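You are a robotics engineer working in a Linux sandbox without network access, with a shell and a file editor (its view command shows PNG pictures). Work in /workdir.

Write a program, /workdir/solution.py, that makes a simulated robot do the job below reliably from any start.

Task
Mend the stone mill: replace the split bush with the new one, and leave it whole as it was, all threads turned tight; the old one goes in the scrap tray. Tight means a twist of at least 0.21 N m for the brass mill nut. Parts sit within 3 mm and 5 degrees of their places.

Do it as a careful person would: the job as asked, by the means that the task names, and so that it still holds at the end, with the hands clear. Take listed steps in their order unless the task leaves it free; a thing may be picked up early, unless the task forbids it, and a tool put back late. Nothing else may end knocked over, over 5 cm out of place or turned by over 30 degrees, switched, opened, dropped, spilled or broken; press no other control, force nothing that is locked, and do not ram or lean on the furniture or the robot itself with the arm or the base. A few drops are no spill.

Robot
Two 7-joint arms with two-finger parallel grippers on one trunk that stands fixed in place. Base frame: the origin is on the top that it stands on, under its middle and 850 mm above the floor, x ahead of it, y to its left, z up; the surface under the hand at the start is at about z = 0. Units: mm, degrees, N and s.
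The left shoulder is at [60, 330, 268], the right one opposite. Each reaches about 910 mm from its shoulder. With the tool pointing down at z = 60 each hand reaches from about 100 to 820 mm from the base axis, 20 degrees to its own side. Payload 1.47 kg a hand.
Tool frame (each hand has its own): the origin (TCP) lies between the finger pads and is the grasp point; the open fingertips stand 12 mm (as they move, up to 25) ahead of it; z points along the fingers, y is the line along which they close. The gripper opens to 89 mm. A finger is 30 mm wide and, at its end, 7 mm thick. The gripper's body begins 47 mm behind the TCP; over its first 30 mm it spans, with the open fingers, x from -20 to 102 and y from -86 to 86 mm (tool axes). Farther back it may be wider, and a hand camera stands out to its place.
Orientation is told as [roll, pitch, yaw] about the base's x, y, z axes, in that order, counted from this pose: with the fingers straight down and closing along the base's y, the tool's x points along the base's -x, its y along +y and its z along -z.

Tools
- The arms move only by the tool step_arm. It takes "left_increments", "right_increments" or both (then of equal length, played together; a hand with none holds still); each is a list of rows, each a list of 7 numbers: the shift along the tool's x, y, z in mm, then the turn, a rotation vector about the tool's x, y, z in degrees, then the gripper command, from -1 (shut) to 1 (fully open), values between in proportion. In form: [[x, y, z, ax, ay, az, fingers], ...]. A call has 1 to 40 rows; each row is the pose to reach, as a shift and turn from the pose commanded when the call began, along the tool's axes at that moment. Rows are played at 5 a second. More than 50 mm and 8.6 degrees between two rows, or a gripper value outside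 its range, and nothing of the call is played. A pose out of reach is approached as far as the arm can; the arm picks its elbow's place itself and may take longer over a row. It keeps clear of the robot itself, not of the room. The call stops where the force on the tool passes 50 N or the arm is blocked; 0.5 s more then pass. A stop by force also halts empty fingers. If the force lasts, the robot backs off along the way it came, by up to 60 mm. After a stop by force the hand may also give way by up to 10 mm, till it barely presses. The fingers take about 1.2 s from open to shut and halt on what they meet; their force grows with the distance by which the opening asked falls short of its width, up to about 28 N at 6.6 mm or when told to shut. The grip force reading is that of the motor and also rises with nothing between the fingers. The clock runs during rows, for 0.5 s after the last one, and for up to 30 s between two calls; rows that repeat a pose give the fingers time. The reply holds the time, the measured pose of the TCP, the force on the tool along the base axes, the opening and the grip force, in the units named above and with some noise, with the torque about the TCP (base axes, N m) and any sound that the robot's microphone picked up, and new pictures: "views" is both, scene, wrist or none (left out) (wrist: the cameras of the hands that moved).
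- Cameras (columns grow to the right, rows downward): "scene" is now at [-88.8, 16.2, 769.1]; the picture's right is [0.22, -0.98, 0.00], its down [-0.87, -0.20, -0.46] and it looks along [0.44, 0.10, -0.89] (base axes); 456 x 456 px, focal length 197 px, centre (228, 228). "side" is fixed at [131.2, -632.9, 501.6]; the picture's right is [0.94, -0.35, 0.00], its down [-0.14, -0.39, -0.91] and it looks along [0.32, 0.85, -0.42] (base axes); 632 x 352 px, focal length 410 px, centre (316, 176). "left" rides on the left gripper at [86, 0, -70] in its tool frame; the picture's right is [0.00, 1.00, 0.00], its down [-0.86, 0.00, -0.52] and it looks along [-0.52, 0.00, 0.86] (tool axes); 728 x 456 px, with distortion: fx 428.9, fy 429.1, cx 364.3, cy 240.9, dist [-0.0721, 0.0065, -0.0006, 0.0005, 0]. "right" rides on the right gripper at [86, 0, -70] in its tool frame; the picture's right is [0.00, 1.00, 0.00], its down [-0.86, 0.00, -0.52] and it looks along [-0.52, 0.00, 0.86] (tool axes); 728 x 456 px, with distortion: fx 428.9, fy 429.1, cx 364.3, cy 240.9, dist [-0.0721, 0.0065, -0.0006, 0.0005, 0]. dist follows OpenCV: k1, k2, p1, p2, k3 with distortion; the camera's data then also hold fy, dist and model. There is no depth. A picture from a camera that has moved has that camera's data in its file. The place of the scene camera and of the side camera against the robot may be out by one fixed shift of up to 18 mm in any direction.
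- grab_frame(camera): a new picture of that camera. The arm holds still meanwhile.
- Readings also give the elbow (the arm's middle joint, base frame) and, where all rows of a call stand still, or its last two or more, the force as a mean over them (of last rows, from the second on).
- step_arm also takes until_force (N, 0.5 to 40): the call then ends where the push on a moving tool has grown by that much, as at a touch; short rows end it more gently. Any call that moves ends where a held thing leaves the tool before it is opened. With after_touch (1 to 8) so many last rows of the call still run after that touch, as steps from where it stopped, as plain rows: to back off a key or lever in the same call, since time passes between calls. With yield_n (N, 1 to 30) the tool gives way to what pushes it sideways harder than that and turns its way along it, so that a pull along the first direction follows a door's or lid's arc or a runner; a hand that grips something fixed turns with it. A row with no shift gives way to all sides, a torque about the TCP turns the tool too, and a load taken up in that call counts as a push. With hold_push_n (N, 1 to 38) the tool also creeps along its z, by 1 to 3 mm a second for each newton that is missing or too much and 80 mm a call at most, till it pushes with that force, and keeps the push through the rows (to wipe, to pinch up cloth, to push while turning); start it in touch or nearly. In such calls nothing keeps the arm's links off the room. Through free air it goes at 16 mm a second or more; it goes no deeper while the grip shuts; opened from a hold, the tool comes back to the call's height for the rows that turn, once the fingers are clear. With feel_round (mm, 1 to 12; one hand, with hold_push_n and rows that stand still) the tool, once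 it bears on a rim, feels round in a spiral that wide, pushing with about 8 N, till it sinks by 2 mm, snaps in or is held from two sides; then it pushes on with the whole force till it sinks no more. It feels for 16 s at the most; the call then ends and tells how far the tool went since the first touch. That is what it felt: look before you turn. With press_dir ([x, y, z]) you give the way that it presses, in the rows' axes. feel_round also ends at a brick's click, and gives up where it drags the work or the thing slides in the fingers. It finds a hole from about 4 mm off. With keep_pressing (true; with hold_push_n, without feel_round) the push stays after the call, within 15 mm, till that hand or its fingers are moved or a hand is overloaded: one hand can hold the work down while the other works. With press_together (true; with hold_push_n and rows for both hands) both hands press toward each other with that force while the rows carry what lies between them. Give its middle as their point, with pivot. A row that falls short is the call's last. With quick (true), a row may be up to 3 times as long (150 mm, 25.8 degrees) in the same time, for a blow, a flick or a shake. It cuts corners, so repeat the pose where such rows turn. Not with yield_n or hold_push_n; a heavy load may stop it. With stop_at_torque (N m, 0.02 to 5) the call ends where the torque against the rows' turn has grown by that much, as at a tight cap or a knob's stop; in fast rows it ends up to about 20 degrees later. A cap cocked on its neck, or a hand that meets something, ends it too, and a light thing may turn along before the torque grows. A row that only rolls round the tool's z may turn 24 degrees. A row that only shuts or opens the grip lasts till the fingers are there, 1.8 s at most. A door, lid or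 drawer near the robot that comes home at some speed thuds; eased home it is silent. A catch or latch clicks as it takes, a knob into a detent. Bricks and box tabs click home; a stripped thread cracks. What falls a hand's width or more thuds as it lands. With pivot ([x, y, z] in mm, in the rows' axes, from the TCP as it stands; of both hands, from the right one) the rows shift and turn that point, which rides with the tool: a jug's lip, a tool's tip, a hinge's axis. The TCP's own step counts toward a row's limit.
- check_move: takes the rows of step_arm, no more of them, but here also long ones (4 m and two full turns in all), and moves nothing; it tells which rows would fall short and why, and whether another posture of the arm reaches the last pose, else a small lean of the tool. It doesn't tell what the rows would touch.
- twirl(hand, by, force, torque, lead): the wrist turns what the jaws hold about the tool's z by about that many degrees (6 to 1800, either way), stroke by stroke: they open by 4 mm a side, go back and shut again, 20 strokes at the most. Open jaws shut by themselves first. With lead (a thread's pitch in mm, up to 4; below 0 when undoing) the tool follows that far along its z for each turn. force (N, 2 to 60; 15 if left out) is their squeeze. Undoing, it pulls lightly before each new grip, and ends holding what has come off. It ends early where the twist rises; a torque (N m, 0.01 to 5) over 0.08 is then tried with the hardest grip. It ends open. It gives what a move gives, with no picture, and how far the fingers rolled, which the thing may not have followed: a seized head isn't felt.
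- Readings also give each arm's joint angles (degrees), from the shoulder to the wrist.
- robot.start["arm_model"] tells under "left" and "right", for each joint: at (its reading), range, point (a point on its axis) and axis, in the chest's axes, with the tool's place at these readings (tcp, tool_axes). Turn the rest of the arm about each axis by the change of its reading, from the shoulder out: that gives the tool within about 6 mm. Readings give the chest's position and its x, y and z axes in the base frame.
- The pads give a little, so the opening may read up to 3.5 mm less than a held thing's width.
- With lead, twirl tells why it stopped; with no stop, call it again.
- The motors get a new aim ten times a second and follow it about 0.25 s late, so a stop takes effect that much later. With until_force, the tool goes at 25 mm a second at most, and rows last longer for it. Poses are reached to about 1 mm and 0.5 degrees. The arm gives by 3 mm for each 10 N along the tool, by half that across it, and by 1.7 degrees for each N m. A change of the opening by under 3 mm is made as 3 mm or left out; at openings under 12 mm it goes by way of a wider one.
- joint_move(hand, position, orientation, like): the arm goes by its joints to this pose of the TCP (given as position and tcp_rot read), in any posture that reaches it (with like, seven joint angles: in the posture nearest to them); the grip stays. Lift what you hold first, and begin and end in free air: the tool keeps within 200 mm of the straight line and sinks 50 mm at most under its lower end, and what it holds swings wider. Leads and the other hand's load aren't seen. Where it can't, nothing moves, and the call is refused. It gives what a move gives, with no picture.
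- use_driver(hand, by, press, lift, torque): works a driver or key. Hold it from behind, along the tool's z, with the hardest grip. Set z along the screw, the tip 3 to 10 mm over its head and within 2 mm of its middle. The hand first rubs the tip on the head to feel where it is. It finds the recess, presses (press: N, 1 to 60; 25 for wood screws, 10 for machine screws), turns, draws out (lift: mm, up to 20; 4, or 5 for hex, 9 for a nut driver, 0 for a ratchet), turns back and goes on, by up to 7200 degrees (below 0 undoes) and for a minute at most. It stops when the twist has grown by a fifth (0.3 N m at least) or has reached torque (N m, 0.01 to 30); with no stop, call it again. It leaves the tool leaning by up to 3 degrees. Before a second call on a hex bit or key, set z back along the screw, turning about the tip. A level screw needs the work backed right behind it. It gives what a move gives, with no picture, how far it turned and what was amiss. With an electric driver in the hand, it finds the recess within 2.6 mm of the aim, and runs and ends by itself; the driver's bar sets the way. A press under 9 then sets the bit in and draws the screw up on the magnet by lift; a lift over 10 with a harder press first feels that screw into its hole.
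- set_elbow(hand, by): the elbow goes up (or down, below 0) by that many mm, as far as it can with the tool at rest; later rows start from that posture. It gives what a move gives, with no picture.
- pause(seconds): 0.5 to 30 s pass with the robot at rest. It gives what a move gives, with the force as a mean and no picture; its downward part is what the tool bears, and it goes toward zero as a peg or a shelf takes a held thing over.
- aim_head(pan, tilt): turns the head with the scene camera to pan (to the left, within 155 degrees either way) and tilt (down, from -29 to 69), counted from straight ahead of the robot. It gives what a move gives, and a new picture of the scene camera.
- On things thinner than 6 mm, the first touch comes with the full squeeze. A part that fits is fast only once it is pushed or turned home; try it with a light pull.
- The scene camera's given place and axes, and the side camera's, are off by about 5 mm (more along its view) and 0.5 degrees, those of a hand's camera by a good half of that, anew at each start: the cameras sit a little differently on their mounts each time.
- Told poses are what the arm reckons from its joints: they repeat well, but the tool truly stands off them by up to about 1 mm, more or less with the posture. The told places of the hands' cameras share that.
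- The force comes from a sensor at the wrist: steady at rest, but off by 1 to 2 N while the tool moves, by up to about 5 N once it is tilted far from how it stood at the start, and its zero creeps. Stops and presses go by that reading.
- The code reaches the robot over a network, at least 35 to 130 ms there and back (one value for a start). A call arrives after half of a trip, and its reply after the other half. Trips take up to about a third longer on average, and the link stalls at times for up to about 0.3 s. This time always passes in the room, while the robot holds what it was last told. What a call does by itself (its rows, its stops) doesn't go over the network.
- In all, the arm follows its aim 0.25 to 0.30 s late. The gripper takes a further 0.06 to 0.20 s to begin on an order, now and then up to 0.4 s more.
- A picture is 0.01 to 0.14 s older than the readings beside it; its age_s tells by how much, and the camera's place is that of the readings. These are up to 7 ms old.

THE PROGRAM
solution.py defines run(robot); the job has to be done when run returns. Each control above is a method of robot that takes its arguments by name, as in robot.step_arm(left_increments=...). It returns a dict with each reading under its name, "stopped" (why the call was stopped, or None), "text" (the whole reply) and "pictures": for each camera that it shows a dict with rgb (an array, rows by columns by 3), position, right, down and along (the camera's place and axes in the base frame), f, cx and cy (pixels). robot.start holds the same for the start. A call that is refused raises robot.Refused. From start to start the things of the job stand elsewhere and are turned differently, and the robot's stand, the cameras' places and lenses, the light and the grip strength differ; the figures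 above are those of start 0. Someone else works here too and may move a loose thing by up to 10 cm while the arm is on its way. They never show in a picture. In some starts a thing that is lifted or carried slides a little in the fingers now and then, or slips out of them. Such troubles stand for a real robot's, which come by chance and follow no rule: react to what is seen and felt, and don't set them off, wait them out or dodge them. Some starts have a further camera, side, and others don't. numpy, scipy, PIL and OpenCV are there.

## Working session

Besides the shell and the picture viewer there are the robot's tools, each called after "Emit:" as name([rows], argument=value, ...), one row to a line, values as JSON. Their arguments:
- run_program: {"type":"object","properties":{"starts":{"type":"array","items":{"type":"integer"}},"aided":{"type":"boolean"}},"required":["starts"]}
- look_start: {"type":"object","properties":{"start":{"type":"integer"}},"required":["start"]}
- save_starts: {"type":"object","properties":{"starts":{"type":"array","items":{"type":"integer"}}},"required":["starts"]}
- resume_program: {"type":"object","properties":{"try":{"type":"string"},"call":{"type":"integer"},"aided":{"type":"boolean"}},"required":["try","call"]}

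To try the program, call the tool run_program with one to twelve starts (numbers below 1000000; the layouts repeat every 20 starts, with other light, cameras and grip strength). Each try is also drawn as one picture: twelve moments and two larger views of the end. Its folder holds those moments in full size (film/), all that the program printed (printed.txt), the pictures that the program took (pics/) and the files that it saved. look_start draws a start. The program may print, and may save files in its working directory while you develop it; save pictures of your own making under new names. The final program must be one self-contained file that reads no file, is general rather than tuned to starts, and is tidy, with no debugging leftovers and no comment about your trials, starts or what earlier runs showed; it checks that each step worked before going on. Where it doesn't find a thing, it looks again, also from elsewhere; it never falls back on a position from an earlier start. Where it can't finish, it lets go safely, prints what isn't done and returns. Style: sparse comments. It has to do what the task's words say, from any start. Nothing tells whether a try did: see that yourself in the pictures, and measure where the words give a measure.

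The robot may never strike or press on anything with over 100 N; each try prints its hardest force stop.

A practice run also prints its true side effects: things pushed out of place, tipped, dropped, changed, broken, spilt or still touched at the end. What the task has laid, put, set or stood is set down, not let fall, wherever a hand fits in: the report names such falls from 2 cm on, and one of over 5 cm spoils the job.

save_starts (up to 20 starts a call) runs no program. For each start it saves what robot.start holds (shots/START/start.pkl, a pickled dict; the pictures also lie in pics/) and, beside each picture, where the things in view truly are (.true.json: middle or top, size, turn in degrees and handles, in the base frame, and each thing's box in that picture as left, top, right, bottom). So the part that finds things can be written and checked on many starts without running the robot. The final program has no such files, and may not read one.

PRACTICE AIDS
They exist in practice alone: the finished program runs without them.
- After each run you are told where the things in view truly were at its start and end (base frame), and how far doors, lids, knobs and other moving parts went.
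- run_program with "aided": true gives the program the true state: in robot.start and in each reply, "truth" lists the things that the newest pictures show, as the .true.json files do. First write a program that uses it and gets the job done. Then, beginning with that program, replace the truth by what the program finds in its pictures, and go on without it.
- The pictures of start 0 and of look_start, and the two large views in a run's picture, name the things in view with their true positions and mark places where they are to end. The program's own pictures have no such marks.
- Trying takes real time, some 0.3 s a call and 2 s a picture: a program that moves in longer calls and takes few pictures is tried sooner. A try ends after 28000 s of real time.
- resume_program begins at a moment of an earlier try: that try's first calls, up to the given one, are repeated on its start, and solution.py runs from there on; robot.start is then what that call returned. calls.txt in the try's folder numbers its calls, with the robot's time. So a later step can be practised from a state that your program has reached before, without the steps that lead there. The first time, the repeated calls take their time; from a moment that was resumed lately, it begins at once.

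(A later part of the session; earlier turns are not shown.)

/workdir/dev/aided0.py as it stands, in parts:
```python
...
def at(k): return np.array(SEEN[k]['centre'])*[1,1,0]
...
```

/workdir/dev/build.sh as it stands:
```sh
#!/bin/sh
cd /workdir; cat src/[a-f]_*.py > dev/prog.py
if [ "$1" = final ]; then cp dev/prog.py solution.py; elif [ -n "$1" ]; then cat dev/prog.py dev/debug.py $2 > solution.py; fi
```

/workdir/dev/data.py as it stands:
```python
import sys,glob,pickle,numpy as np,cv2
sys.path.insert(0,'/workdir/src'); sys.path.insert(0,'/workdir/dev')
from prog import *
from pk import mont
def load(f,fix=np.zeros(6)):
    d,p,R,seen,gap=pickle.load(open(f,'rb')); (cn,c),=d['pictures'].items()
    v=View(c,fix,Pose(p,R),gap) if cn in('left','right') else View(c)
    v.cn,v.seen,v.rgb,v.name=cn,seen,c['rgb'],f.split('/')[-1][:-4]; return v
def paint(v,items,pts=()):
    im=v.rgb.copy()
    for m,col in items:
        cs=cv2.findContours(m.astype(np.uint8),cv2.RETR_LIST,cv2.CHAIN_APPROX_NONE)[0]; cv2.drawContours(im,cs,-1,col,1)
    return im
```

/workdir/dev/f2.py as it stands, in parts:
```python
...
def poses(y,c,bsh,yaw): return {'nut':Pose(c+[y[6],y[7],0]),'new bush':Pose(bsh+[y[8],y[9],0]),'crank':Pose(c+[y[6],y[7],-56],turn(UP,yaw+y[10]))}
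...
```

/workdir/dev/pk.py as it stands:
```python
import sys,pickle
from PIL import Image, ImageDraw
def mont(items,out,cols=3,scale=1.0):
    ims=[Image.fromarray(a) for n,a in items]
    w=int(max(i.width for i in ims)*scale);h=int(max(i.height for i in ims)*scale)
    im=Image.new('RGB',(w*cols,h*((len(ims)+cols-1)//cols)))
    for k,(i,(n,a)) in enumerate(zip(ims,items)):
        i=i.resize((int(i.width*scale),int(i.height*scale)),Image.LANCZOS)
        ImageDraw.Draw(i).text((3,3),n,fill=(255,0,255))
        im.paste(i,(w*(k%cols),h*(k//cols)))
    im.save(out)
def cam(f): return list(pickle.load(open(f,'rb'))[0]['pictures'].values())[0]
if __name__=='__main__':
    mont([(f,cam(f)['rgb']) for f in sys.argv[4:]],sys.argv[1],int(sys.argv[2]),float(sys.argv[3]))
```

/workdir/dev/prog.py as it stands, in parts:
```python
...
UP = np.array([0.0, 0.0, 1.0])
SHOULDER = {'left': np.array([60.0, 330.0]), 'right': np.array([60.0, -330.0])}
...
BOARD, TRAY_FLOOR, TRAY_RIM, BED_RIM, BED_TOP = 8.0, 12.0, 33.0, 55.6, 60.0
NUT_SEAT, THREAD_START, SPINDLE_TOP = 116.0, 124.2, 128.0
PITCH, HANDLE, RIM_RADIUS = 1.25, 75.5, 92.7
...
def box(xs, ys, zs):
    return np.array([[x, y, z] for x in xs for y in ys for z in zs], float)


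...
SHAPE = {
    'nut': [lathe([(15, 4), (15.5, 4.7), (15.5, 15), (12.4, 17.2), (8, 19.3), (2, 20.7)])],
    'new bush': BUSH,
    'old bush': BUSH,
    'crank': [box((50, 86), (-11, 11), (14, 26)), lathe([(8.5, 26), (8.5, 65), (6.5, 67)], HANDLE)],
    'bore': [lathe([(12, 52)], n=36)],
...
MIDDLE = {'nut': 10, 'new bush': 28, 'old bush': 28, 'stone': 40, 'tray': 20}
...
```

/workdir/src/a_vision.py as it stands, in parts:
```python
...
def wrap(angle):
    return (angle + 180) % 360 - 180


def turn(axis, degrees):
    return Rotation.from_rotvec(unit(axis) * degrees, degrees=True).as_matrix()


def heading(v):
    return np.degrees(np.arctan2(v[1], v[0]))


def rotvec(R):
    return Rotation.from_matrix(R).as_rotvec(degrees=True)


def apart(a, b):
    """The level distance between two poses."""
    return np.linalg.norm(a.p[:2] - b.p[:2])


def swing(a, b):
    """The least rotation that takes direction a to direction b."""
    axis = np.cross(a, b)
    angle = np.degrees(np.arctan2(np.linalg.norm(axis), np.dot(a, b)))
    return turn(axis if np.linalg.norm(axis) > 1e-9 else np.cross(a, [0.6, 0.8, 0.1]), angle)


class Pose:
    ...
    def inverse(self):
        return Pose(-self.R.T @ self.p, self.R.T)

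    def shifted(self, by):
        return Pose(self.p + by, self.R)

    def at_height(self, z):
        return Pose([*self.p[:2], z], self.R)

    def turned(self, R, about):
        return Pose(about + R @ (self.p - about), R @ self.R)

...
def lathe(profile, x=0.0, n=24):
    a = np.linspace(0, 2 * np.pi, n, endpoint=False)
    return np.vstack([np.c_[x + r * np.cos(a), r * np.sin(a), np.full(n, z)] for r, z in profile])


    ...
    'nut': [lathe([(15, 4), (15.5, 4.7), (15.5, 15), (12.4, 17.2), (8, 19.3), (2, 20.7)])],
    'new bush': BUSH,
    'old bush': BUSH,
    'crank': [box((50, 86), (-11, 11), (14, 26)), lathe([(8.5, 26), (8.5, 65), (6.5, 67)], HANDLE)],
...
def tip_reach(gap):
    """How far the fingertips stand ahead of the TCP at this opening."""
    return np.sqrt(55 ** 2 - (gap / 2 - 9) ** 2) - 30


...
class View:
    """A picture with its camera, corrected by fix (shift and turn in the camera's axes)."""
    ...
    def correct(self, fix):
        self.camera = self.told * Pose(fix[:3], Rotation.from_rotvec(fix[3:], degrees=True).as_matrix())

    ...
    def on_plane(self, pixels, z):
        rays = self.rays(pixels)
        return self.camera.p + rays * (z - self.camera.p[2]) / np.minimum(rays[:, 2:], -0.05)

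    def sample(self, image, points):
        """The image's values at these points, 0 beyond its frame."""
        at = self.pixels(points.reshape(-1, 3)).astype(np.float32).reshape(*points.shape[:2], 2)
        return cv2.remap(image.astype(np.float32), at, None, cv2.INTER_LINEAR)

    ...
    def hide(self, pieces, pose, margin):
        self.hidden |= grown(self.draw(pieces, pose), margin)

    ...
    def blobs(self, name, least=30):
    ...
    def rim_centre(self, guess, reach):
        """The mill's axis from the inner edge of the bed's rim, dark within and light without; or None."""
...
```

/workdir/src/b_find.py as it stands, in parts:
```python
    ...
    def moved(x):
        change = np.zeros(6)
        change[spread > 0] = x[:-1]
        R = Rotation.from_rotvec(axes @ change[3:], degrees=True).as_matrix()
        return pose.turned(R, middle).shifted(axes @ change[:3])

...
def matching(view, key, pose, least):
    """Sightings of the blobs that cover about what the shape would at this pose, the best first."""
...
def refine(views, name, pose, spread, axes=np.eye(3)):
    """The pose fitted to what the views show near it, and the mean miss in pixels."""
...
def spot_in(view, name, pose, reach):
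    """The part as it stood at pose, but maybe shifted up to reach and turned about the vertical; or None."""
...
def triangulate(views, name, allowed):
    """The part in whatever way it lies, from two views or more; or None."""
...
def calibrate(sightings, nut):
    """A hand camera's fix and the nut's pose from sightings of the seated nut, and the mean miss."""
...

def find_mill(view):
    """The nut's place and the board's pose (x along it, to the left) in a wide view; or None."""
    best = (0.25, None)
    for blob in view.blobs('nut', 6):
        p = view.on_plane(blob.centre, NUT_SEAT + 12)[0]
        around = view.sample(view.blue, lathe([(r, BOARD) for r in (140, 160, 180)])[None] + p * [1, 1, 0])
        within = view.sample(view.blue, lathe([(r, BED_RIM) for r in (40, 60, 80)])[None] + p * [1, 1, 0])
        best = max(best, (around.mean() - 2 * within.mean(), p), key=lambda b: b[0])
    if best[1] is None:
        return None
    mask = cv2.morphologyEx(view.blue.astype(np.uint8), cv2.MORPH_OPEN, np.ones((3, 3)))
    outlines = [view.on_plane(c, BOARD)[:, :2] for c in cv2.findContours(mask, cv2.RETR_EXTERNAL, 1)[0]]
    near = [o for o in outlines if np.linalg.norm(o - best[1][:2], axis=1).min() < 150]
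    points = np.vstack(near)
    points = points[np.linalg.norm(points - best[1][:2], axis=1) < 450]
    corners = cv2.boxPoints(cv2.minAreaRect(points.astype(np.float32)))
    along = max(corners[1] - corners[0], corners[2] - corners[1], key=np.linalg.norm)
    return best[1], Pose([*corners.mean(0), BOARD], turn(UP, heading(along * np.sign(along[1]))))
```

```bash
cd /workdir; python3 - <<'EOF'
s=open('src/b_find.py').read()
a=s.index("def find_mill")
s=s[:a]+'''def find_mill(view):
    """The mill's pose in a wide view (a brass speck amid grey on blue), x along the board to the left; or None."""
    def blueness(points):
        return view.sample(view.blue, points[None]).mean()

    best = (0.25, None)
    for blob in view.blobs('nut', 6):
        mill = Pose(view.on_plane(blob.centre, NUT_SEAT + 12)[0]).at_height(BOARD)
        around, within = (blueness(mill(lathe([(r, 0) for r in radii]))) for radii in ((140, 160, 180), (30, 60)))
        best = max(best, (around - 2 * within, mill), key=lambda b: b[0])
    if best[1] is None:
        return None
    board = box(np.arange(-305, 306, 10), np.arange(-115, 116, 5), (0,))
    return max((Pose(best[1].p, turn(UP, a)) for a in range(180)), key=lambda pose: blueness(pose(board)))
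'''
open('src/b_find.py','w').write(s)
EOF
cat > src/c_arm.py <<'EOF'


class Mishap(Exception):
    """A step went wrong in a way that another attempt may mend."""


def hand_axes(camera_heading, lean=0.0):
    """Fingers down, the camera on the side of that heading, the hand's back leaning toward the camera."""
    return turn(UP, camera_heading) @ turn([0, 1, 0], lean) @ np.diag([1.0, -1.0, -1.0])


def between(start, goal, step, twist=None):
    """Poses on the straight way to the goal; twist is the roll about the tool's z if not the shortest."""
    lean = rotvec(swing(start.axis, goal.axis))
    if twist is None:
        twist = roll_between(start, goal)
    n = int(max(np.linalg.norm(goal.p - start.p) / step, np.hypot(np.linalg.norm(lean), twist) / 7.5)) + 1
    return [Pose(start.p + k * (goal.p - start.p), turn(lean, k * np.linalg.norm(lean)) @ start.R @ turn(UP, k * twist))
            for k in np.arange(1, n + 1) / n]


def roll_between(start, goal):
    return heading((start.R.T @ swing(goal.axis, start.axis) @ goal.R)[:, 0])


class Arm:
    def __init__(self, robot, hand):
        self.robot, self.hand = robot, hand
        self.fix = np.zeros(6)
        self.fingers = 1.0
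        self.held = self.hold = None
        self.read(robot.start)

    def read(self, reply):
        def reading(key):
            return np.array(reply[f'{self.hand}_{key}'], float)

        R = Rotation.from_euler('xyz', reading('tcp_rot'), degrees=True).as_matrix() @ np.diag([-1, 1, -1])
        self.tool = Pose(reading('position'), R)
        self.force, self.gap = reading('contact_force'), float(reading('finger_gap'))
        self.twist = -reading('torque') @ self.tool.axis
        self.wrist = reading('joint angles')[6] * (1 if self.hand == 'right' else -1)
        self.stopped = reply.get('stopped')

    @property
    def load(self):
        """The pose of the held part."""
        return self.tool * self.hold

    def facing(self, pose):
        """The heading from the shoulder to the wrist."""
        return heading(pose([0, 0, -270])[:2] - SHOULDER[self.hand])

    def wrist_at(self, pose):
        """About what the wrist's roll would be at this pose, 0 in the middle of its range."""
        return roll_between(Pose(pose.p, hand_axes(self.facing(pose))), pose)

    def way(self, goal, step):
        """The straight way to the goal that keeps the wrist within its range."""
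        twist = roll_between(self.tool, goal)
        wanted = self.wrist_at(goal) - self.wrist - wrap(self.facing(goal) - self.facing(self.tool))
        return between(self.tool, goal, step, twist + 360 * round((wanted - twist) / 360))

    def rows(self, poses):
        steps = [self.tool.inverse() * pose for pose in poses]
        return [[*step.p, *rotvec(step.R), self.fingers] for step in steps]

    def step(self, rows, **options):
        """Play the rows; True if they ran to their end."""
        rows = [[float(x) for x in row] for row in rows]
        self.read(self.robot.step_arm(**{f'{self.hand}_increments': rows}, **options))
        if self.held and (self.gap < 12 or 'left the tool' in str(self.stopped)):
            raise Mishap(f'the {self.held} slipped out of the fingers')
        return not self.stopped

    def follow(self, poses, step=40, **options):
        path = [p for a, b in zip([self.tool] + poses, poses) for p in between(a, b, step)]
        path.append(path[-1])
        while path:
            turns = np.cumsum([np.linalg.norm(rotvec(a.R.T @ b.R)) for a, b in zip([self.tool] + path, path)])
            count = min(40, int((turns < 170).sum()))
            if not self.step(self.rows(path[:count]), **options):
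                return False
            path = path[count:]
        return True

    def reaches(self, poses):
        path = self.way(poses[0], 150)[::-6][::-1] + poses[1:]
        rows = [[float(x) for x in row] for row in self.rows(path)]
        try:
            return 'every row is in reach' in self.robot.check_move(**{f'{self.hand}_increments': rows})['text']
        except self.robot.Refused:
            return False

    def settle(self, goal):
        for _ in range(3):
            error = self.tool.inverse() * goal
            if np.linalg.norm(error.p) < 0.35 and np.linalg.norm(rotvec(error.R)) < 0.4:
                return
            self.follow([goal], 10)
        if np.linalg.norm(goal.p - self.tool.p) > 3:
            raise Mishap(f'the {self.hand} hand did not get to its place')

    def open(self, gap):
        self.held = None
        self.fingers = min(gap / 44.4 - 1, 1.0)
        if abs(self.gap - gap) > 2:
            self.step([[0] * 6 + [self.fingers]])

    def shut(self):
        self.fingers = -1.0
        self.step([[0] * 6 + [-1]])

    def roll(self, by, lead=0.0, rate=22.0, **options):
        """Roll about the tool's z (above 0 does up), following a thread of that lead; gives how far it got."""
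        before, n = self.wrist, int(np.ceil(abs(by) / rate))
        self.step([[0, 0, a * lead / 360, 0, 0, a, self.fingers] for a in np.linspace(0, by, n + 1)[1:]], **options)
        return self.wrist - before

    def feel_for_hole(self, force):
        self.step([[0] * 6 + [self.fingers]] * 5, hold_push_n=force, feel_round=4,
                  press_dir=[float(x) for x in self.tool.R.T @ -UP])

    def look(self):
        picture = self.robot.grab_frame(camera=self.hand)['pictures'][self.hand]
        return View(picture, self.fix, self.tool, self.gap)
EOF
cat > src/d_bench.py <<'EOF'


# What stands in the way, as upright tubes: place along the part's x, inner and outer radius, top.
BUSH_TUBES = [(0, 0, 17, 3), (0, 0, 11, 20), (0, 0, 11, 38), (0, 0, 11, 56)]
TUBES = {
    'bed': [(0, 0, 104, 30), (0, 89, 104, 48), (0, 0, 51, 52), (0, 0, 4, 120), (-118, 0, 24, 48)],
    'stone': [(0, 0, 50, 34), (0, 0, 24, 52), (58, 0, 13, 26), (HANDLE, 0, 14, 26), (HANDLE, 0, 9, 67)],
    'nut': [(0, 0, 15.5, 2), (0, 0, 15.5, 19)],
    'new bush': BUSH_TUBES,
    'old bush': BUSH_TUBES,
}


def hand_points(gap):
    """Points on the underside of the hand, in the tool frame."""
    tip, across = tip_reach(gap), np.linspace(-15, 15, 5)
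    fingers = [box(across, (-gap / 2 - y, gap / 2 + y), (tip - z,))
               for y, z in ((0, 0), (4, 0), (8, 0), (8, 6), (15, 11), (15, 25), (28, 40))]
    body = box(np.linspace(-20, 102, 12), np.linspace(-86, 86, 16), (-47,))
    body = body[(body[:, 0] < 40) | (np.abs(body[:, 1]) < 55)]
    back = box((-45, 0, 45, 110), (-70, -35, 0, 35, 70), (-85, -130, -200))
    return np.vstack([*fingers, body, back])


def part_points(name):
    if name != 'stone':
        return np.vstack(SHAPE[name])
    return np.vstack([*SHAPE['stone'], *SHAPE['crank'], lathe([(r, 0) for r in (4, 16, 28, 40)])])


class Bench:
    """Where the things on the table are believed to be."""

    def __init__(self, mill):
        self.board = mill
        self.at = {'bed': mill, 'stone': mill.at_height(BED_TOP), 'nut': mill.at_height(NUT_SEAT),
                   'old bush': mill.at_height(BED_TOP)}

    def height(self, points, margin=0.0, without=()):
        """The top of whatever lies within the margin of each point, seen from above."""
        along, across, _ = self.board.inverse()(points).T
        top = np.where((np.abs(along) < 310 + margin) & (np.abs(across) < 115 + margin), BOARD, 0.0)
        top = np.maximum(top, np.clip(1.4 * (margin - across - 126), 0, 270))   # the leaflet on its stand
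        top = np.maximum(top, 110.0 * (np.abs(along) > 420 - margin))           # other people's things
        for name, pose in self.at.items():
            if name in without:
                continue
            if name == 'tray':
                x, y, _ = np.abs(pose.inverse()(points)).T
                out = np.maximum(x - 50, y - 60)
                top = np.maximum(top, np.where(out < -6 - margin, TRAY_FLOOR, TRAY_RIM) * (out < margin))
                continue
            for x, inner, outer, z in TUBES[name]:
                centre = pose([x, 0, z])
                r = np.hypot(*(points[:, :2] - centre[:2]).T)
                level = centre[2] + outer * np.sin(np.radians(pose.tilt))
                top = np.maximum(top, level * ((r >= inner - margin) & (r <= outer + margin)))
        return top

    def clearance(self, points, margin, without=()):
        return float(np.min(points[:, 2] - self.height(points, margin, without)))

    def support(self, name, pose):
        """The height of what the part would stand on there."""
        return float(self.height(pose(lathe([(0, 0), (8, 0)])), 0, (name,)).max())

    def on_spindle(self, pose):
        return apart(pose, self.at['bed']) < 6 and pose.tilt < 15 and pose.p[2] < SPINDLE_TOP + 3

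    def on_board(self, name):
        return self.at[name].tilt < 5 and abs(self.at[name].p[2] - BOARD) < 3

    def in_tray(self, pose):
        x, y, z = np.abs(self.at['tray'].inverse()(pose([0, 0, 28])))
        return x < 45 and y < 55 and z < 38

    def free_places(self, name, pose, shunned):
        """Places on the board for the part as it is turned now, roomy and near ones first."""
        points = part_points(name)[::2] @ pose.R.T
        radius = TUBES[name][0][2]
        rated = []
        for p in self.board(box(np.arange(-290, 291, 10), np.arange(-100, 101, 10), (0,))):
            along, across, _ = self.board.inverse()(p)
            if abs(along) > 300 - radius or not radius - 108 < across < 108 - radius:
                continue
            if any(np.linalg.norm(p - other.p) < 60 for other in shunned):
                continue
            room = next((m for m in (26, 18, 10) if self.height(points + p, m, (name,)).max() <= BOARD), 0)
            if room:
                crowding = sum(max(0, 170 - apart(Pose(p), other)) for key, other in self.at.items()
                               if key.endswith('bush') and key != name and self.on_board(key))
                rated.append((np.linalg.norm(p[:2] - pose.p[:2]) - 4 * room + 0.5 * crowding, p))
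        return [Pose(p, pose.R) for _, p in sorted(rated, key=lambda r: r[0])]
EOF
cat > src/e_hands.py <<'EOF'


# Width, opening to ask for, height of the grip on the part, and how far ahead of the TCP that point lies.
GRIP = {'nut': (30, 44, 9.5, 18.5), 'stone': (48, 70, 44, 16), 'new bush': (22, 42, 38, 10), 'old bush': (22, 42, 38, 10)}
STANDOFF = 55.0


class Handling:
    """Finding, taking, carrying and setting down the parts."""

    def __init__(self, robot):
        self.robot = robot
        self.left, self.right = Arm(robot, 'left'), Arm(robot, 'right')
        self.bench = None
        self.mislaid = set()

    def travel(self, arm, goal):
        """Go over whatever is in the way, and with a part in hand no higher than need be."""
        points = hand_points(arm.gap)
        step, margin = (15, 12) if arm.held else (35, 22)
        if arm.held:
            points = np.vstack([points, arm.hold(part_points(arm.held))])
        way = [arm.tool] + arm.way(goal, step)
        need = np.array([p.p[2] + margin - self.bench.clearance(p(points), margin, (arm.held,)) for p in way])
        need[0], need[-1] = (min(need[k], way[k].p[2]) for k in (0, -1))
        need = np.max([need, np.r_[need[1:], 0], np.r_[0, need[:-1]]], axis=0)
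        if not arm.held:
            need = np.maximum(need, [p.p[2] for p in way])
        level = np.minimum(np.maximum.accumulate(need), np.maximum.accumulate(need[::-1])[::-1])
        if not arm.follow([p.at_height(z) for p, z in zip(way, level)] + [goal], 1.3 * step):
            raise Mishap(f'the {arm.hand} hand was stopped on its way')
        if np.linalg.norm(arm.tool.p - goal.p) > 8:
            raise Mishap(f'the {arm.hand} hand fell short')

    def rest(self, arm):
        """Take the hand out of the way, high up at its own side."""
        side = 1 if arm is self.left else -1
        if np.linalg.norm(arm.tool.p - [330, 600 * side, 430]) > 20:
            arm.follow([arm.tool.at_height(max(arm.tool.p[2], 430))])
            goal = Pose([330, 600 * side, 430], hand_axes(-30 * side))
            if self.bench:
                arm.follow(arm.way(goal, 45), 48)
            else:
                arm.read(self.robot.joint_move(hand=arm.hand, position=[330, 600 * side, 430],
                                               orientation=[0, 0, 150 * side], like=[-45, -13, 0, 97, 0, 96, -70]))

    def take_over(self, arm):
        self.rest(self.left if arm is self.right else self.right)
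        if apart(arm.tool, self.bench.board) > 450:
            above = self.bench.board(UP * 420 + [150 if arm is self.left else -150, 0, 0])
            arm.follow(arm.way(Pose(above, hand_axes(arm.facing(Pose(above)))), 45), 48)

    def viewpoints(self, arm, point, height, wrists):
        """Reachable poses from which the hand's camera sees the point in the middle of its picture."""
        for wrist in wrists:
            R = hand_axes(arm.facing(Pose(point + 500 * UP)) - wrist)
            pose = Pose(point + height * UP + R[:, 0] * (0.45 * (height + 70) - 86), R)
            pose = pose.shifted(UP * max(0, 30 - self.bench.clearance(pose(hand_points(89)), 25)))
            if arm.reaches([pose]):
                yield pose

    def scan(self, names):
        """Update the upright things that the head camera sees; gives those that it didn't."""
        view = View(self.robot.grab_frame(camera='scene')['pictures']['scene'], self.head_fix)
        missing = []
        for name in names:
            known = self.bench.at.get(name)
            found = spot_in(view, name, known or self.bench.board, 150 if known else 400)
            if found is None or found.p[2] > BOARD + 1:
                missing.append(name)
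            elif known is None or apart(found, known) > 15:
                self.bench.at[name] = found
        return missing

    def search(self, arm, name):
        """Look for the part where it was last, then all over the board and before it."""
        bench = self.bench
        arm.open(85)
        places = [bench.board([along, across, 0]) for across in (0, 170) for along in (0, 220, -220)]
        if name in bench.at:
            last = bench.at[name].at_height(30).p
            places = [last] + sorted(places, key=lambda p: np.linalg.norm(p - last))
        rival = bench.at.get({'nut': 'new bush', 'new bush': 'nut'}.get(name))

        def allowed(point):
            along, across, _ = bench.board.inverse()(point)
            return (-10 < point[2] < 160 and across > -150 and abs(along) < 480
                    and (rival is None or np.linalg.norm(point - rival([0, 0, 18])) > 20))

        for place in places:
            views = []
            for pose in self.viewpoints(arm, place, 210, (0, 100, -100)):
                self.travel(arm, pose)
                views.append(arm.look())
                if name == 'tray':
                    found = spot_in(views[-1], name, Pose(place, bench.board.R).at_height(BOARD), 400)
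                else:
                    found = triangulate(views, name, allowed)
                if found:
                    bench.at[name] = self.levelled(views, name, found)
                    self.mislaid.discard(name)
                    return
        raise Mishap(f'the {name} is nowhere to be seen')

    def levelled(self, views, name, pose):
        """The pose made upright, and put on what is under it, if that fits the views as well."""
        if pose.tilt > 20 or name == 'tray':
            return pose
        level = pose.turned(swing(pose.axis, UP), pose([0, 0, MIDDLE[name]]))
        floor = BED_TOP if self.bench.on_spindle(level) else self.bench.support(name, level)
        grounded = abs(level.p[2] - floor) < 4
        found, miss = refine(views, name, level.at_height(floor) if grounded else level,
                             [10, 10, 0 if grounded else 5, 0, 0, 10 * (name == 'stone')])
        return found if miss < refine(views, name, pose, [10, 10, 5, 10, 10, 10])[1] + 0.25 else pose

    def grasps(self, arm, name, pose):
        """Tool poses that would grip the part at this pose and touch nothing else, the handiest first."""
        width, opening, height, depth = GRIP[name]
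        hands = np.vstack([hand_points(opening), hand_points(width)[:70]])
        others = [name] + [key for key, other in self.bench.at.items() if key != 'bed' and apart(other, pose) < 6]
        spins = (0, 15, -15, 30, -30, 60, -60) if name == 'stone' else range(0, 360, 15)
        rated = []
        for spin, lean, aside in product(spins, (0, 10, 20, -15, -30), (0, 7, -7)):
            R = hand_axes(spin, lean)
            tool = pose * Pose(UP * height - R @ [aside, 0, depth], R)
            wrist = abs(arm.wrist_at(tool))
            if wrist < 150 and tool.axis[2] < -0.45:
                cost = abs(lean) + 4 * abs(aside) + wrist / 20 + abs(spin) * (name == 'stone') / 3
                rated.append((cost, tool))
        for _, tool in sorted(rated, key=lambda r: r[0]):
            points = np.vstack([(tool * Pose(-UP * back))(hands) for back in (0, 25, STANDOFF)])
            if self.bench.clearance(points, 2.5, others) > 1:
                yield tool

    def first_in_reach(self, arm, tools):
        tried = []
        for tool in tools:
            if all(np.linalg.norm(rotvec(tool.R.T @ other.R)) > 35 or tool.axis @ other.axis < 0.99 for other in tried):
                if arm.reaches([(tool * Pose(-UP * STANDOFF)).shifted(60 * UP), tool * Pose(-UP * STANDOFF), tool]):
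                    return tool
                tried.append(tool)
            if len(tried) > 14:
                break
        return None

    def approach(self, arm, name):
        """Bring the open hand to just before the part, and give the pose that grips it."""
        for _ in range(4):
            if name in self.mislaid or name not in self.bench.at:
                self.search(arm, name)
            believed = self.bench.at[name]
            tool = self.first_in_reach(arm, self.grasps(arm, name, believed))
            if tool is None:
                raise Mishap(f'the {arm.hand} hand cannot get at the {name}')
            arm.open(GRIP[name][1])
            self.travel(arm, tool * Pose(-UP * STANDOFF))
            found = self.see(arm.look(), name)
            if found is None:
                self.mislaid.add(name)
                continue
            self.bench.at[name] = found
            if apart(found, believed) < 6 and np.linalg.norm(rotvec(found.R.T @ believed.R)) < 10:
                return found * believed.inverse() * tool
        raise Mishap(f'the {name} does not stay in sight')

    def see(self, view, name):
        believed = self.bench.at[name]
        if not self.bench.on_spindle(believed):
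            return spot_in(view, name, believed, 150)
        self.follow_mill(view)
        believed = self.bench.at[name]
        found, miss = refine([view], name, believed, [0, 0, 0, 0, 0, 20] if name == 'stone' else [3, 3, 0, 0, 0, 0])
        return found if miss < 2.5 else None

    def follow_mill(self, view):
        """Update the mill's axis, and with it all that is on the spindle."""
        bed = self.bench.at['bed']
        centre = view.rim_centre(bed.p, 12)
        if centre is None:
            centre = view.rim_centre(bed.p, 120)
        if centre is None:
            raise Mishap('the bed of the mill is not in sight')
        for name in [key for key, pose in self.bench.at.items() if self.bench.on_spindle(pose)]:
            self.bench.at[name] = Pose([*centre, self.bench.at[name].p[2]], self.bench.at[name].R)

    def grip(self, arm, name, tool):
        arm.settle(tool * Pose(-UP * STANDOFF))
        if not arm.follow([tool], 5, until_force=5) and np.linalg.norm(arm.tool.p - tool.p) > 3:
            self.mislaid.add(name)
            raise Mishap(f'the fingers met something on their way to the {name}')
        arm.settle(tool)
        arm.shut()
        if not -5 < arm.gap - GRIP[name][0] < 3:
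            self.mislaid.add(name)
            raise Mishap(f'the fingers missed the {name}')

    def note_hold(self, arm, name):
        """Take the gripped part as held: the fingers have centred it and squared it up."""
        hold = arm.tool.inverse() * self.bench.at[name]
        grip = hold([0, 0, GRIP[name][2]])
        hold = hold.turned(swing(hold.axis, hold.axis * [1, 0, 1]), grip).shifted([0, -grip[1], 0])
        arm.held, arm.hold = name, hold
        arm.bias = None
        seen = self.seen_hold(arm, arm.look())
        arm.bias = None if seen is None else seen.inverse() * hold

    def seen_hold(self, arm, view):
        spread = [4, 0, 6, 0, 0 if arm.held == 'nut' else 6, 0]
        found, miss = refine([view], arm.held, arm.load, spread, arm.tool.R)
        return arm.tool.inverse() * found if miss < 2.5 else None

    def check_hold(self, arm, view):
        """Follow a slide of the part in the fingers; gives how far its foot has moved."""
        seen = self.seen_hold(arm, view)
        if seen is None or arm.bias is None:
            return 0.0
        slide = np.linalg.norm((seen * arm.bias).p - arm.hold.p)
        if slide > 1.5:
            arm.hold = seen * arm.bias
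        return slide

    def pick(self, arm, name):
        if arm.held == name:
            return
        self.grip(arm, name, self.approach(arm, name))
        self.note_hold(arm, name)
        self.lift(arm)

    def lift(self, arm):
        """Raise the held part off its support, or off the spindle."""
        rise = SPINDLE_TOP + 12 - arm.load.p[2] if self.bench.on_spindle(arm.load) else 14
        start = arm.tool
        arm.follow([start.shifted(3 * UP)], 2)
        if not arm.follow([start.shifted(max(rise, 6) * UP)], 5, until_force=12):
            raise Mishap(f'the {arm.held} is caught')

    def placings(self, arm, pose, keep_heading):
        """Tool poses that would put the held part at this pose, turned about the vertical if that is free."""
        hands = np.vstack([hand_points(GRIP[arm.held][1]), hand_points(arm.gap)[:70]])
        others = [arm.held] + [key for key, other in self.bench.at.items() if key != 'bed' and apart(other, pose) < 6]
        middle = pose([0, 0, MIDDLE[arm.held]])
        tools = [pose.turned(turn(UP, a), middle) * arm.hold.inverse() for a in range(0, 360, 360 if keep_heading else 15)]
        tools.sort(key=lambda tool: abs(arm.wrist_at(tool) - arm.wrist) + abs(arm.wrist_at(tool)) / 2)
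        for tool in tools:
            if abs(arm.wrist_at(tool)) < 155 and self.bench.clearance(tool(hands), 4, others) > -1:
                yield tool

    def upright(self, pose):
        return Pose(pose.p, swing(pose.axis, UP) @ pose.R)

    def set_down(self, arm, tool):
        """Lower the held part until it bears, and let go; False if it bore on something higher up."""
        name = arm.held
        self.travel(arm, tool.shifted(14 * UP))
        part = tool * arm.hold
        self.check_hold(arm, arm.look())
        tool = part * arm.hold.inverse()
        arm.follow([tool.shifted(8 * UP)], 5, until_force=4)
        if arm.follow([tool.shifted(-12 * UP)], 2, until_force=6 if name == 'stone' else 2.5):
            raise Mishap(f'the {name} did not touch down')
        if arm.tool.p[2] > tool.p[2] + 9:
            return False
        self.release(arm, arm.load.at_height(part.p[2]))
        return True

    def release(self, arm, pose):
        name = arm.held
        self.bench.at[name] = pose
        arm.open(GRIP[name][1])
        arm.follow([arm.tool * Pose(-UP * STANDOFF)], 15)
        found = self.see(arm.look(), name)
        if found is None:
            self.mislaid.add(name)
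        else:
            self.bench.at[name] = found

    def put_aside(self, arm):
        """Stand the held part on a free place of the board."""
        name, shunned = arm.held, []
        places = self.bench.free_places
        for _ in range(6):
            for place in places(name, self.upright(arm.load), shunned)[:1]:
                shunned.append(place)
                tool = self.first_in_reach(arm, self.placings(arm, place, name == 'stone'))
                if tool and self.set_down(arm, tool):
                    return
        raise Mishap(f'there is no place for the {name}')

    def recover(self, arm):
        """After a mishap: note what was dropped, and back off."""
        if arm.held and (arm.gap < 12 or 'left the tool' in str(arm.stopped)):
            self.bench.at[arm.held] = arm.load
            self.mislaid.add(arm.held)
            arm.held = None
            arm.follow([arm.tool.shifted(60 * UP)], 15)
        if not arm.held:
            if arm.fingers < 0:
                arm.open(arm.gap + 16)
            arm.follow([arm.tool * Pose(-UP * 60)], 15)
EOF
cat > src/f_job.py <<'EOF'


STROKE = 270.0
TIGHT = 0.30


class Job(Handling):
    def __init__(self, robot):
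        super().__init__(robot)
        self.nut_fast = True
        self.thread = 0.0
        self.head_fix = np.zeros(6)

    def steps(self):
        right, left = self.right, self.left
        return [('find the mill', right, self.find_things),
                ('set up the left camera', left, self.set_up_camera),
                ('set up the right camera', right, self.set_up_camera),
                ('take off the nut', right, self.take_off_nut),
                ('take off the top stone', right, self.take_off_stone),
                ('put the split bush in the scrap tray', right, self.scrap_old_bush),
                ('fit the new bush', left, self.fit_new_bush),
                ('put the top stone back', right, self.fit_stone),
                ('screw the nut on tight', right, self.fit_nut)]

    def find_things(self, _):
        self.rest(self.left)
        self.rest(self.right)
        for pan, tilt in ((0, 62), (35, 55), (-35, 55), (0, 40)):
            self.head = View(self.robot.aim_head(pan=pan, tilt=tilt)['pictures']['scene'])
            mill = find_mill(self.head)
            if mill:
                self.bench = Bench(mill)
                self.head_saw = mill
                return
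        raise Mishap('the mill is not in sight')

    def set_up_camera(self, arm):
        """Look at the seated nut from several sides to learn its place and how the hand's camera sits."""
        bench = self.bench
        self.take_over(arm)
        arm.open(70)
        arm.fix, sightings = np.zeros(6), []
        for wrist, height, aside in ((0, 290, 0), (-90, 215, 60), (-90, 175, 0), (0, 170, 0), (90, 175, 0), (90, 215, -60)):
            nut = bench.at['nut']
            R = hand_axes(arm.facing(nut.shifted(400 * UP)) - wrist)
            self.travel(arm, Pose(nut.at_height(height).p + aside * R[:, 1], R))
            view = arm.look()
            nut = spot_in(view, 'nut', nut, 150)
            if nut:
                sightings += matching(view, 'nut', nut, 0.6)[:1]
                bench.at['nut'] = nut
        if len(sightings) < 4:
            raise Mishap('the nut is not in sight')
        arm.fix, nut, miss = calibrate(sightings, bench.at['nut'])
        if miss > 1.2:
            raise Mishap('the views of the nut disagree')
        for name in ('bed', 'stone', 'old bush', 'nut'):
            bench.at[name] = Pose([*nut.p[:2], bench.at[name].p[2]], bench.board.R)
        crank = refine([view for view, _, _ in sightings[:3]], 'stone', bench.at['stone'], [0, 0, 0, 0, 0, 30])
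        self.stone_axes = crank[0].R
        bench.at['stone'] = crank[0]
        if self.head_saw:
            shift = (nut.p - self.head_saw.p) * [1, 1, 0] * (apart(nut, self.head_saw) < 35)
            bench.board = bench.board.shifted(shift)
            self.head_fix[:3] = shift @ self.head.camera.R
            self.head.correct(self.head_fix)
            self.head_saw = None
            for name in ('tray', 'new bush'):
                found = spot_in(self.head, name, bench.board, 400)
                if found:
                    bench.at[name] = found

    def nut_grip(self, arm, wrist, foot):
        """The pose that grips the nut on the spindle, with the wrist at about that roll."""
        axis = self.bench.at['bed'].at_height(foot + GRIP['nut'][2] + GRIP['nut'][3])
        return Pose(axis.p, hand_axes(heading(arm.tool.R[:, 0]) + arm.wrist - wrist))

    def regrip_nut(self, arm, wrist, foot):
        arm.open(GRIP['nut'][1])
        arm.roll(wrist - arm.wrist)
        arm.settle(self.nut_grip(arm, arm.wrist, foot))
        arm.shut()
        if not -5 < arm.gap - GRIP['nut'][0] < 3:
            raise Mishap('the fingers missed the nut')

    def nut_holds(self, arm):
        """Pull lightly: True if the thread holds the nut, and then the hand is back where it was."""
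        start = arm.tool
        for rise in (2.5, 2.0):
            arm.step(arm.rows([arm.tool.shifted(rise * UP)] * 3))
            if arm.force[2] < self.unloaded - 3.2:
                arm.step(arm.rows([arm.tool.shifted(-rise * UP)]))
                return True
        return arm.tool.p[2] < start.p[2] + 2

    def unscrew(self, arm):
        tool = self.approach(arm, 'nut')
        foot = NUT_SEAT + self.thread * PITCH / 360
        arm.roll(STROKE / 2 - arm.wrist)
        self.unloaded = arm.force[2]
        self.grip(arm, 'nut', self.nut_grip(arm, arm.wrist, foot))
        if not self.thread:
            self.thread -= arm.roll(-20, rate=2)
        for _ in range(16):
            self.thread -= arm.roll(-STROKE / 2 - arm.wrist, PITCH)
            foot = min(NUT_SEAT + self.thread * PITCH / 360, THREAD_START)
            before = arm.tool
            if not self.nut_holds(arm):
                self.nut_fast = False
                self.bench.at['nut'] = Pose(arm.tool.p - UP * (before.p[2] - foot))
                self.note_hold(arm, 'nut')
                self.lift(arm)
                return
            self.bench.at['nut'] = self.bench.at['nut'].at_height(foot)
            self.regrip_nut(arm, STROKE / 2, foot)
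        raise Mishap('the nut does not come off')

    def clear_away(self, arm, name):
        if name in self.mislaid:
            self.search(arm, name)
        if arm.held or not self.bench.on_board(name):
            self.pick(arm, name)
            self.put_aside(arm)

    def take_off_nut(self, arm):
        if self.nut_fast:
            self.unscrew(arm)
        self.clear_away(arm, 'nut')

    def take_off_stone(self, arm):
        self.clear_away(arm, 'stone')

    def find_tray(self, arm):
        if 'tray' in self.bench.at:
            for pose in self.viewpoints(arm, self.bench.at['tray'].p, 230, (0, 90, -90)):
                self.travel(arm, pose)
                found = spot_in(arm.look(), 'tray', self.bench.at['tray'], 200)
                if found:
                    self.bench.at['tray'] = found
                    return
        self.search(arm, 'tray')

    def scrap_old_bush(self, arm):
        bench = self.bench
        if not arm.held:
            self.find_tray(arm)
            if 'old bush' in self.mislaid:
                self.search(arm, 'old bush')
            if bench.in_tray(bench.at['old bush']):
                return
        self.pick(arm, 'old bush')
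        for attempt in range(3):
            tray = bench.at['tray']
            tool = self.first_in_reach(arm, self.placings(arm, self.upright(Pose(tray.p, arm.load.R)).at_height(TRAY_FLOOR), False))
            if tool is None:
                raise Mishap('the tray is out of reach')
            self.travel(arm, tool.shifted(45 * UP))
            view = arm.look()
            view.hide(SHAPE['old bush'], arm.load, 6)
            found = spot_in(view, 'tray', tray, 200)
            if found is None:
                self.put_aside(arm)
                raise Mishap('the tray is not where it was')
            bench.at['tray'] = found
            if apart(found, tray) < 12 and self.set_down(arm, tool):
                break
        if arm.held or 'old bush' in self.mislaid or not bench.in_tray(bench.at['old bush']):
            raise Mishap('the split bush is not in the tray')

    def over_spindle(self, arm, axes, foot):
        """Bring the held part in line with the spindle, just above its top; gives the part's pose there."""
        name = arm.held
        part = Pose(self.bench.at['bed'].p, axes).at_height(foot)
        tool = self.first_in_reach(arm, self.placings(arm, part, name == 'stone'))
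        if tool is None:
            raise Mishap('the spindle is out of reach')
        axes = (tool * arm.hold).R
        for _ in range(3):
            self.travel(arm, tool)
            view = arm.look()
            self.check_hold(arm, view)
            view.hide(SHAPE[name], arm.load, 4)
            self.follow_mill(view)
            part = Pose(self.bench.at['bed'].p, self.upright(Pose(arm.load.p, arm.load.R if name != 'stone' else axes)).R).at_height(foot)
            tool = part * arm.hold.inverse()
            if np.linalg.norm(arm.tool.p - tool.p) < 5:
                break
        arm.settle(tool)
        return part

    def slide_on(self, arm, name, axes):
        if name in self.mislaid:
            self.search(arm, name)
        if not arm.held and name in self.bench.at and self.seated(name):
            return
        self.pick(arm, name)
        part = self.over_spindle(arm, self.upright(arm.load).R if axes is None else axes, SPINDLE_TOP + 13)
        arm.settle(part.at_height(SPINDLE_TOP + 4) * arm.hold.inverse())
        for _ in range(3):
            arm.follow([arm.tool.shifted(UP * (BED_TOP - 10 - arm.load.p[2]))], 3, until_force=7 if name == 'stone' else 4)
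            if arm.load.p[2] < BED_TOP + 6:
                self.release(arm, part.at_height(BED_TOP))
                if name in self.mislaid:
                    raise Mishap(f'the {name} does not look seated')
                return
            arm.feel_for_hole(8)
        self.lift(arm)
        self.put_aside(arm)
        raise Mishap(f'the {name} does not go onto the spindle')

    def seated(self, name):
        pose = self.bench.at[name]
        return self.bench.on_spindle(pose) and abs(pose.p[2] - BED_TOP) < 3

    def fit_new_bush(self, arm):
        self.take_over(arm)
        self.slide_on(arm, 'new bush', None)

    def fit_stone(self, arm):
        self.take_over(arm)
        self.slide_on(arm, 'stone', self.stone_axes)

    def start_nut(self, arm):
        self.pick(arm, 'nut')
        self.unloaded = arm.force[2]
        self.over_spindle(arm, self.upright(arm.load).R, SPINDLE_TOP + 24)
        arm.roll(-STROKE / 2 - arm.wrist)
        self.over_spindle_here(arm)
        arm.follow([arm.tool.shifted(-16 * UP)], 1.5, until_force=2.5)
        if arm.load.p[2] > THREAD_START + 2:
            arm.feel_for_hole(6)
        for _ in range(3):
            arm.roll(STROKE / 2 - arm.wrist, PITCH, rate=12, hold_push_n=4, stop_at_torque=0.15)
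            if self.nut_holds(arm):
                self.nut_fast, arm.held = True, None
                return
            arm.roll(-STROKE / 2 - arm.wrist)
            arm.follow([arm.tool.shifted(-10 * UP)], 1.5, until_force=2.5)
            arm.feel_for_hole(6)
        self.lift(arm)
        self.put_aside(arm)
        raise Mishap('the nut does not take the thread')

    def over_spindle_here(self, arm):
        part = Pose(self.bench.at['bed'].p, self.upright(arm.load).R).at_height(SPINDLE_TOP + 4)
        arm.settle(part * arm.hold.inverse())

    def fit_nut(self, arm):
        if not self.nut_fast:
            self.start_nut(arm)
            self.thread -= STROKE
        for _ in range(16):
            foot = max(NUT_SEAT + (self.thread - STROKE / 2) * PITCH / 360, NUT_SEAT)
            self.bench.at['nut'] = self.bench.at['bed'].at_height(foot)
            self.regrip_nut(arm, -STROKE / 2, foot)
            zero = arm.twist
            fast = self.thread > 2 * STROKE + 90
            for _ in range(2):
                by = min(STROKE / 2 - arm.wrist, 360 if fast else 140)
                if by > 10:
                    self.thread -= arm.roll(by, PITCH, rate=22 if fast else 4, stop_at_torque=0.08)
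                if arm.stopped:
                    break
            while arm.stopped or arm.twist - zero > 0.06:
                if arm.twist - zero >= TIGHT:
                    arm.open(GRIP['nut'][1])
                    arm.follow([arm.tool.shifted(STANDOFF * UP)], 15)
                    return
                if arm.wrist > STROKE / 2 + 25:
                    break
                self.thread -= arm.roll(np.clip((TIGHT - arm.twist + zero) * 25, 1.0, 3.0))
        raise Mishap('the nut does not get tight')

    def attempt(self, arm, action):
        for _ in range(6):
            try:
                action(arm)
                return True
            except (Mishap, self.robot.Refused) as mishap:
                print('Trying again:', mishap)
                self.recover(arm)
        return False


def run(robot):
    job = Job(robot)
    steps = job.steps()
    while steps and job.attempt(*steps[0][1:]):
        steps.pop(0)
    for arm in (job.right, job.left):
        if not arm.held:
            job.rest(arm)
    if steps:
        print('Not done:', '; '.join(text for text, _, _ in steps))
    else:
        print('The mill is mended.')
EOF
cat > dev/debug.py <<'EOF'


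# ---- development wrapper ----
import pickle as _pk, time as _time, traceback as _tb, sys as _sys
_KEY={'brass mill nut':'nut','top millstone':'stone','new bush':'new','split bush':'old','scrap tray':'tray','stone mill bed':'bed'}
_S=dict(seen={},n=0,calls=0,job=None,t=0)
_LOG=open('log.txt','w')
def _p(*a):
    print(*a,file=_LOG,flush=True)
def _f(v,k=1): return '['+' '.join('%.*f'%(k,x) for x in np.ravel(v))+']'
def _ps(P): return 'None' if P is None else '%s h%.0f t%.1f'%(_f(P.p),heading(P.R[:,0]),P.tilt)
def _truth(d):
    t=d.get('truth')
    if not t: return
    if isinstance(t,dict): t=t['things']
    for x in t:
        k=_KEY.get(x['name'])
        if k:
            v=(x['centre'],x['yaw'],x['tilt'],x['foot_top_z'][0]); o=_S['seen'].get(k)
            if v!=o:
                _S['seen'][k]=v
                _p('        TRUE',k,_f(v[0],0),'yaw',v[1],'tilt',v[2],'foot',v[3])
class _Proxy:
    def __init__(s,r): s.r=r; s.start=r.start; s.Refused=r.Refused; _truth(r.start)
    def __getattr__(s,name):
        f=getattr(s.r,name)
        def call(**k):
            who='/'.join(fr.name for fr in _tb.extract_stack()[-6:-1] if fr.name not in('step','attempt','run','w','<lambda>','call'))
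            try: d=f(**k)
            except s.Refused as e: _p('REFUSED',name,who,e); raise
            _S['calls']+=1
            h=k.get('hand') or ('left' if 'left_increments' in k else 'right')
            if name=='check_move': _p('   #%d check'%_S['calls'],d['text'][:110].replace('\n',' '))
            elif name in('grab_frame','aim_head'):
                _S['n']+=1; (cn,c),=[(a,b) for a,b in d['pictures'].items() if a==k.get('camera','scene')]
                _truth(d); job=_S['job']; arm=getattr(job,cn,None)
                c=dict(c); c['rgb']=cv2.imencode('.jpg',np.ascontiguousarray(c['rgb'][...,::-1]),[cv2.IMWRITE_JPEG_QUALITY,97,cv2.IMWRITE_JPEG_SAMPLING_FACTOR,cv2.IMWRITE_JPEG_SAMPLING_FACTOR_444])[1]
                pp=lambda P:None if P is None else (P.p,P.R)
                _pk.dump(dict(pic=c,cam=cn,who=who,seen=dict(_S['seen']),fix=arm.fix if arm else job.head_fix,tool=arm and pp(arm.tool),gap=arm and arm.gap,held=arm and arm.held,hold=arm and pp(arm.hold),at=job.bench and {a:pp(b) for a,b in job.bench.at.items()}),open('v%03d.pkl'%_S['n'],'wb'))
                _p('   #%d PIC v%03d'%(_S['calls'],_S['n']),cn,who)
            else:
                ex=' | '.join(l for l in d['text'].split('\n') if not l.startswith(('left','right','chest','head','time')))
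                o=' '.join('%s=%s'%(a[:5],b) for a,b in k.items() if a in('until_force','hold_push_n','stop_at_torque','feel_round'))
                _S['t']=d['time']
                _p('   #%d t%.0f'%(_S['calls'],d['time']),h[0],who,o,_f(d[h+'_position']),_f(d[h+'_tcp_rot']),'F',_f(d[h+'_contact_force']),'Tz',d[h+'_torque'][2],'gap',d[h+'_finger_gap'],'q7 %.0f'%d[h+'_joint angles'][6],ex[:170])
                _truth(d)
            return d
        return call
def _wrap(owner,name,show):
    f=getattr(owner,name) if isinstance(owner,type) else owner[name]
    def w(*a,**k):
        r=f(*a,**k); _p('  >',name,show(a,r)); return r
    if isinstance(owner,type): setattr(owner,name,w)
    else: owner[name]=w
_g=globals()
_wrap(_g,'spot_in',lambda a,r:'%s %s'%(a[1],_ps(r)))
_wrap(_g,'triangulate',lambda a,r:'%s %s'%(a[1],_ps(r)))
_wrap(_g,'calibrate',lambda a,r:'%s %s miss %.2f n%d'%(_f(r[0],2),_ps(r[1]),r[2],len(a[0])))
_wrap(View,'rim_centre',lambda a,r:None if r is None else _f(r,2))
_wrap(Handling,'see',lambda a,r:'%s %s'%(a[2],_ps(r)))
_wrap(Handling,'levelled',lambda a,r:_ps(r))
_wrap(Handling,'seen_hold',lambda a,r:'%s seen %s believed %s'%(a[1].held,_ps(r),_ps(a[1].hold)))
_wrap(Handling,'check_hold',lambda a,r:'slide %s'%(r,))
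_att=Job.attempt
def _attempt(s,arm,action):
    _S['job']=s; _p('== STEP',action.__name__,arm.hand); return _att(s,arm,action)
Job.attempt=_attempt
_print=print
def print(*a,**k):
    if 'file' in k: return _print(*a,**k)
    _print('t%.0f'%_S['t'],*a); _p('!!',*a)
_run=run
def run(robot):
    t0=_time.time()
    try: _run(_Proxy(robot))
    except Exception: _p(_tb.format_exc()); print(_tb.format_exc()[-400:])
    print('real %.0f calls %d pics %d'%(_time.time()-t0,_S['calls'],_S['n']))
EOF
dev/build.sh; cat > dev/t3.py <<'EOF'
from data import *
import time,json
for s in range(20):
    d=pickle.load(open('shots/%d/start.pkl'%s,'rb')); v=View(d['pictures']['scene'])
    T={t['name']:t for t in json.load(open('shots/%d/pics/000_scene.true.json'%s))['things']}
    t=time.time(); r=find_mill(v); m=np.array(T['mill board']['centre']); sh=(m-r.p)*[1,1,0]; v.correct(np.r_[sh@v.camera.R,0,0,0]); r=r.shifted(sh)
    o=[]
    for n,k in (('tray','scrap tray'),('new bush','new bush')):
        f=spot_in(v,n,r,400); o.append(None if f is None else (f.p-T[k]['centre'])[:2].round().tolist() if k in T else 'hidden?')
    print(s,sh[:2].round(),round(wrap(heading(r.R[:,0])-T['mill board']['yaw']-180),1),o,'new bush' in T,round(time.time()-t,1))
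EOF
python3 dev/t3.py
```

```text
0 [  5. -14.] -1.0 [[1.0, 4.0], None] True 1.3
1 [  7. -10.] 0.0 [[2.0, 5.0], [124.0, -260.0]] True 1.5
2 [8. 2.] 0.0 [[-1.0, 0.0], [138.0, -267.0]] True 1.2
3 [ -2. -16.] 1.0 [[0.0, -2.0], None] True 1.1
4 [ 2. 12.] 0.0 [[-0.0, 1.0], None] True 1.1
5 [ 3. -6.] 0.0 [[-1.0, -1.0], [137.0, -269.0]] True 1.2
6 [-11.   4.] -1.0 [[-0.0, 1.0], [133.0, -259.0]] True 1.1
7 [-5. -8.] 1.0 [[2.0, -3.0], [137.0, -276.0]] True 1.2
8 [2. 1.] 0.0 [[1.0, 1.0], [151.0, -274.0]] True 1.7
9 [13.  6.] 1.0 [[3.0, 1.0], [147.0, -258.0]] True 1.7
10 [11. -8.] 0.0 [[-0.0, -0.0], [149.0, -265.0]] True 1.8
11 [-11.   9.] 0.0 [[-0.0, -4.0], [149.0, -270.0]] True 1.7
12 [  8. -12.] 0.0 [None, [128.0, -292.0]] True 1.0
13 [-8.  7.] 1.0 [[5.0, -2.0], [151.0, -272.0]] True 1.1
14 [ 2. 11.] 0.0 [[-0.0, 2.0], [147.0, -254.0]] True 1.0
15 [-9. -2.] 0.0 [[2.0, 2.0], None] True 0.9
16 [ 5. -9.] 0.0 [[-1.0, -0.0], [111.0, -287.0]] True 1.2
17 [-7.  6.] 1.0 [[2.0, -2.0], [131.0, -281.0]] True 1.1
18 [-20.   0.] -1.0 [[-2.0, 0.0], [149.0, -265.0]] True 1.1
19 [-9.  7.] -1.0 [[1.0, 2.0], [134.0, -267.0]] True 1.1
```

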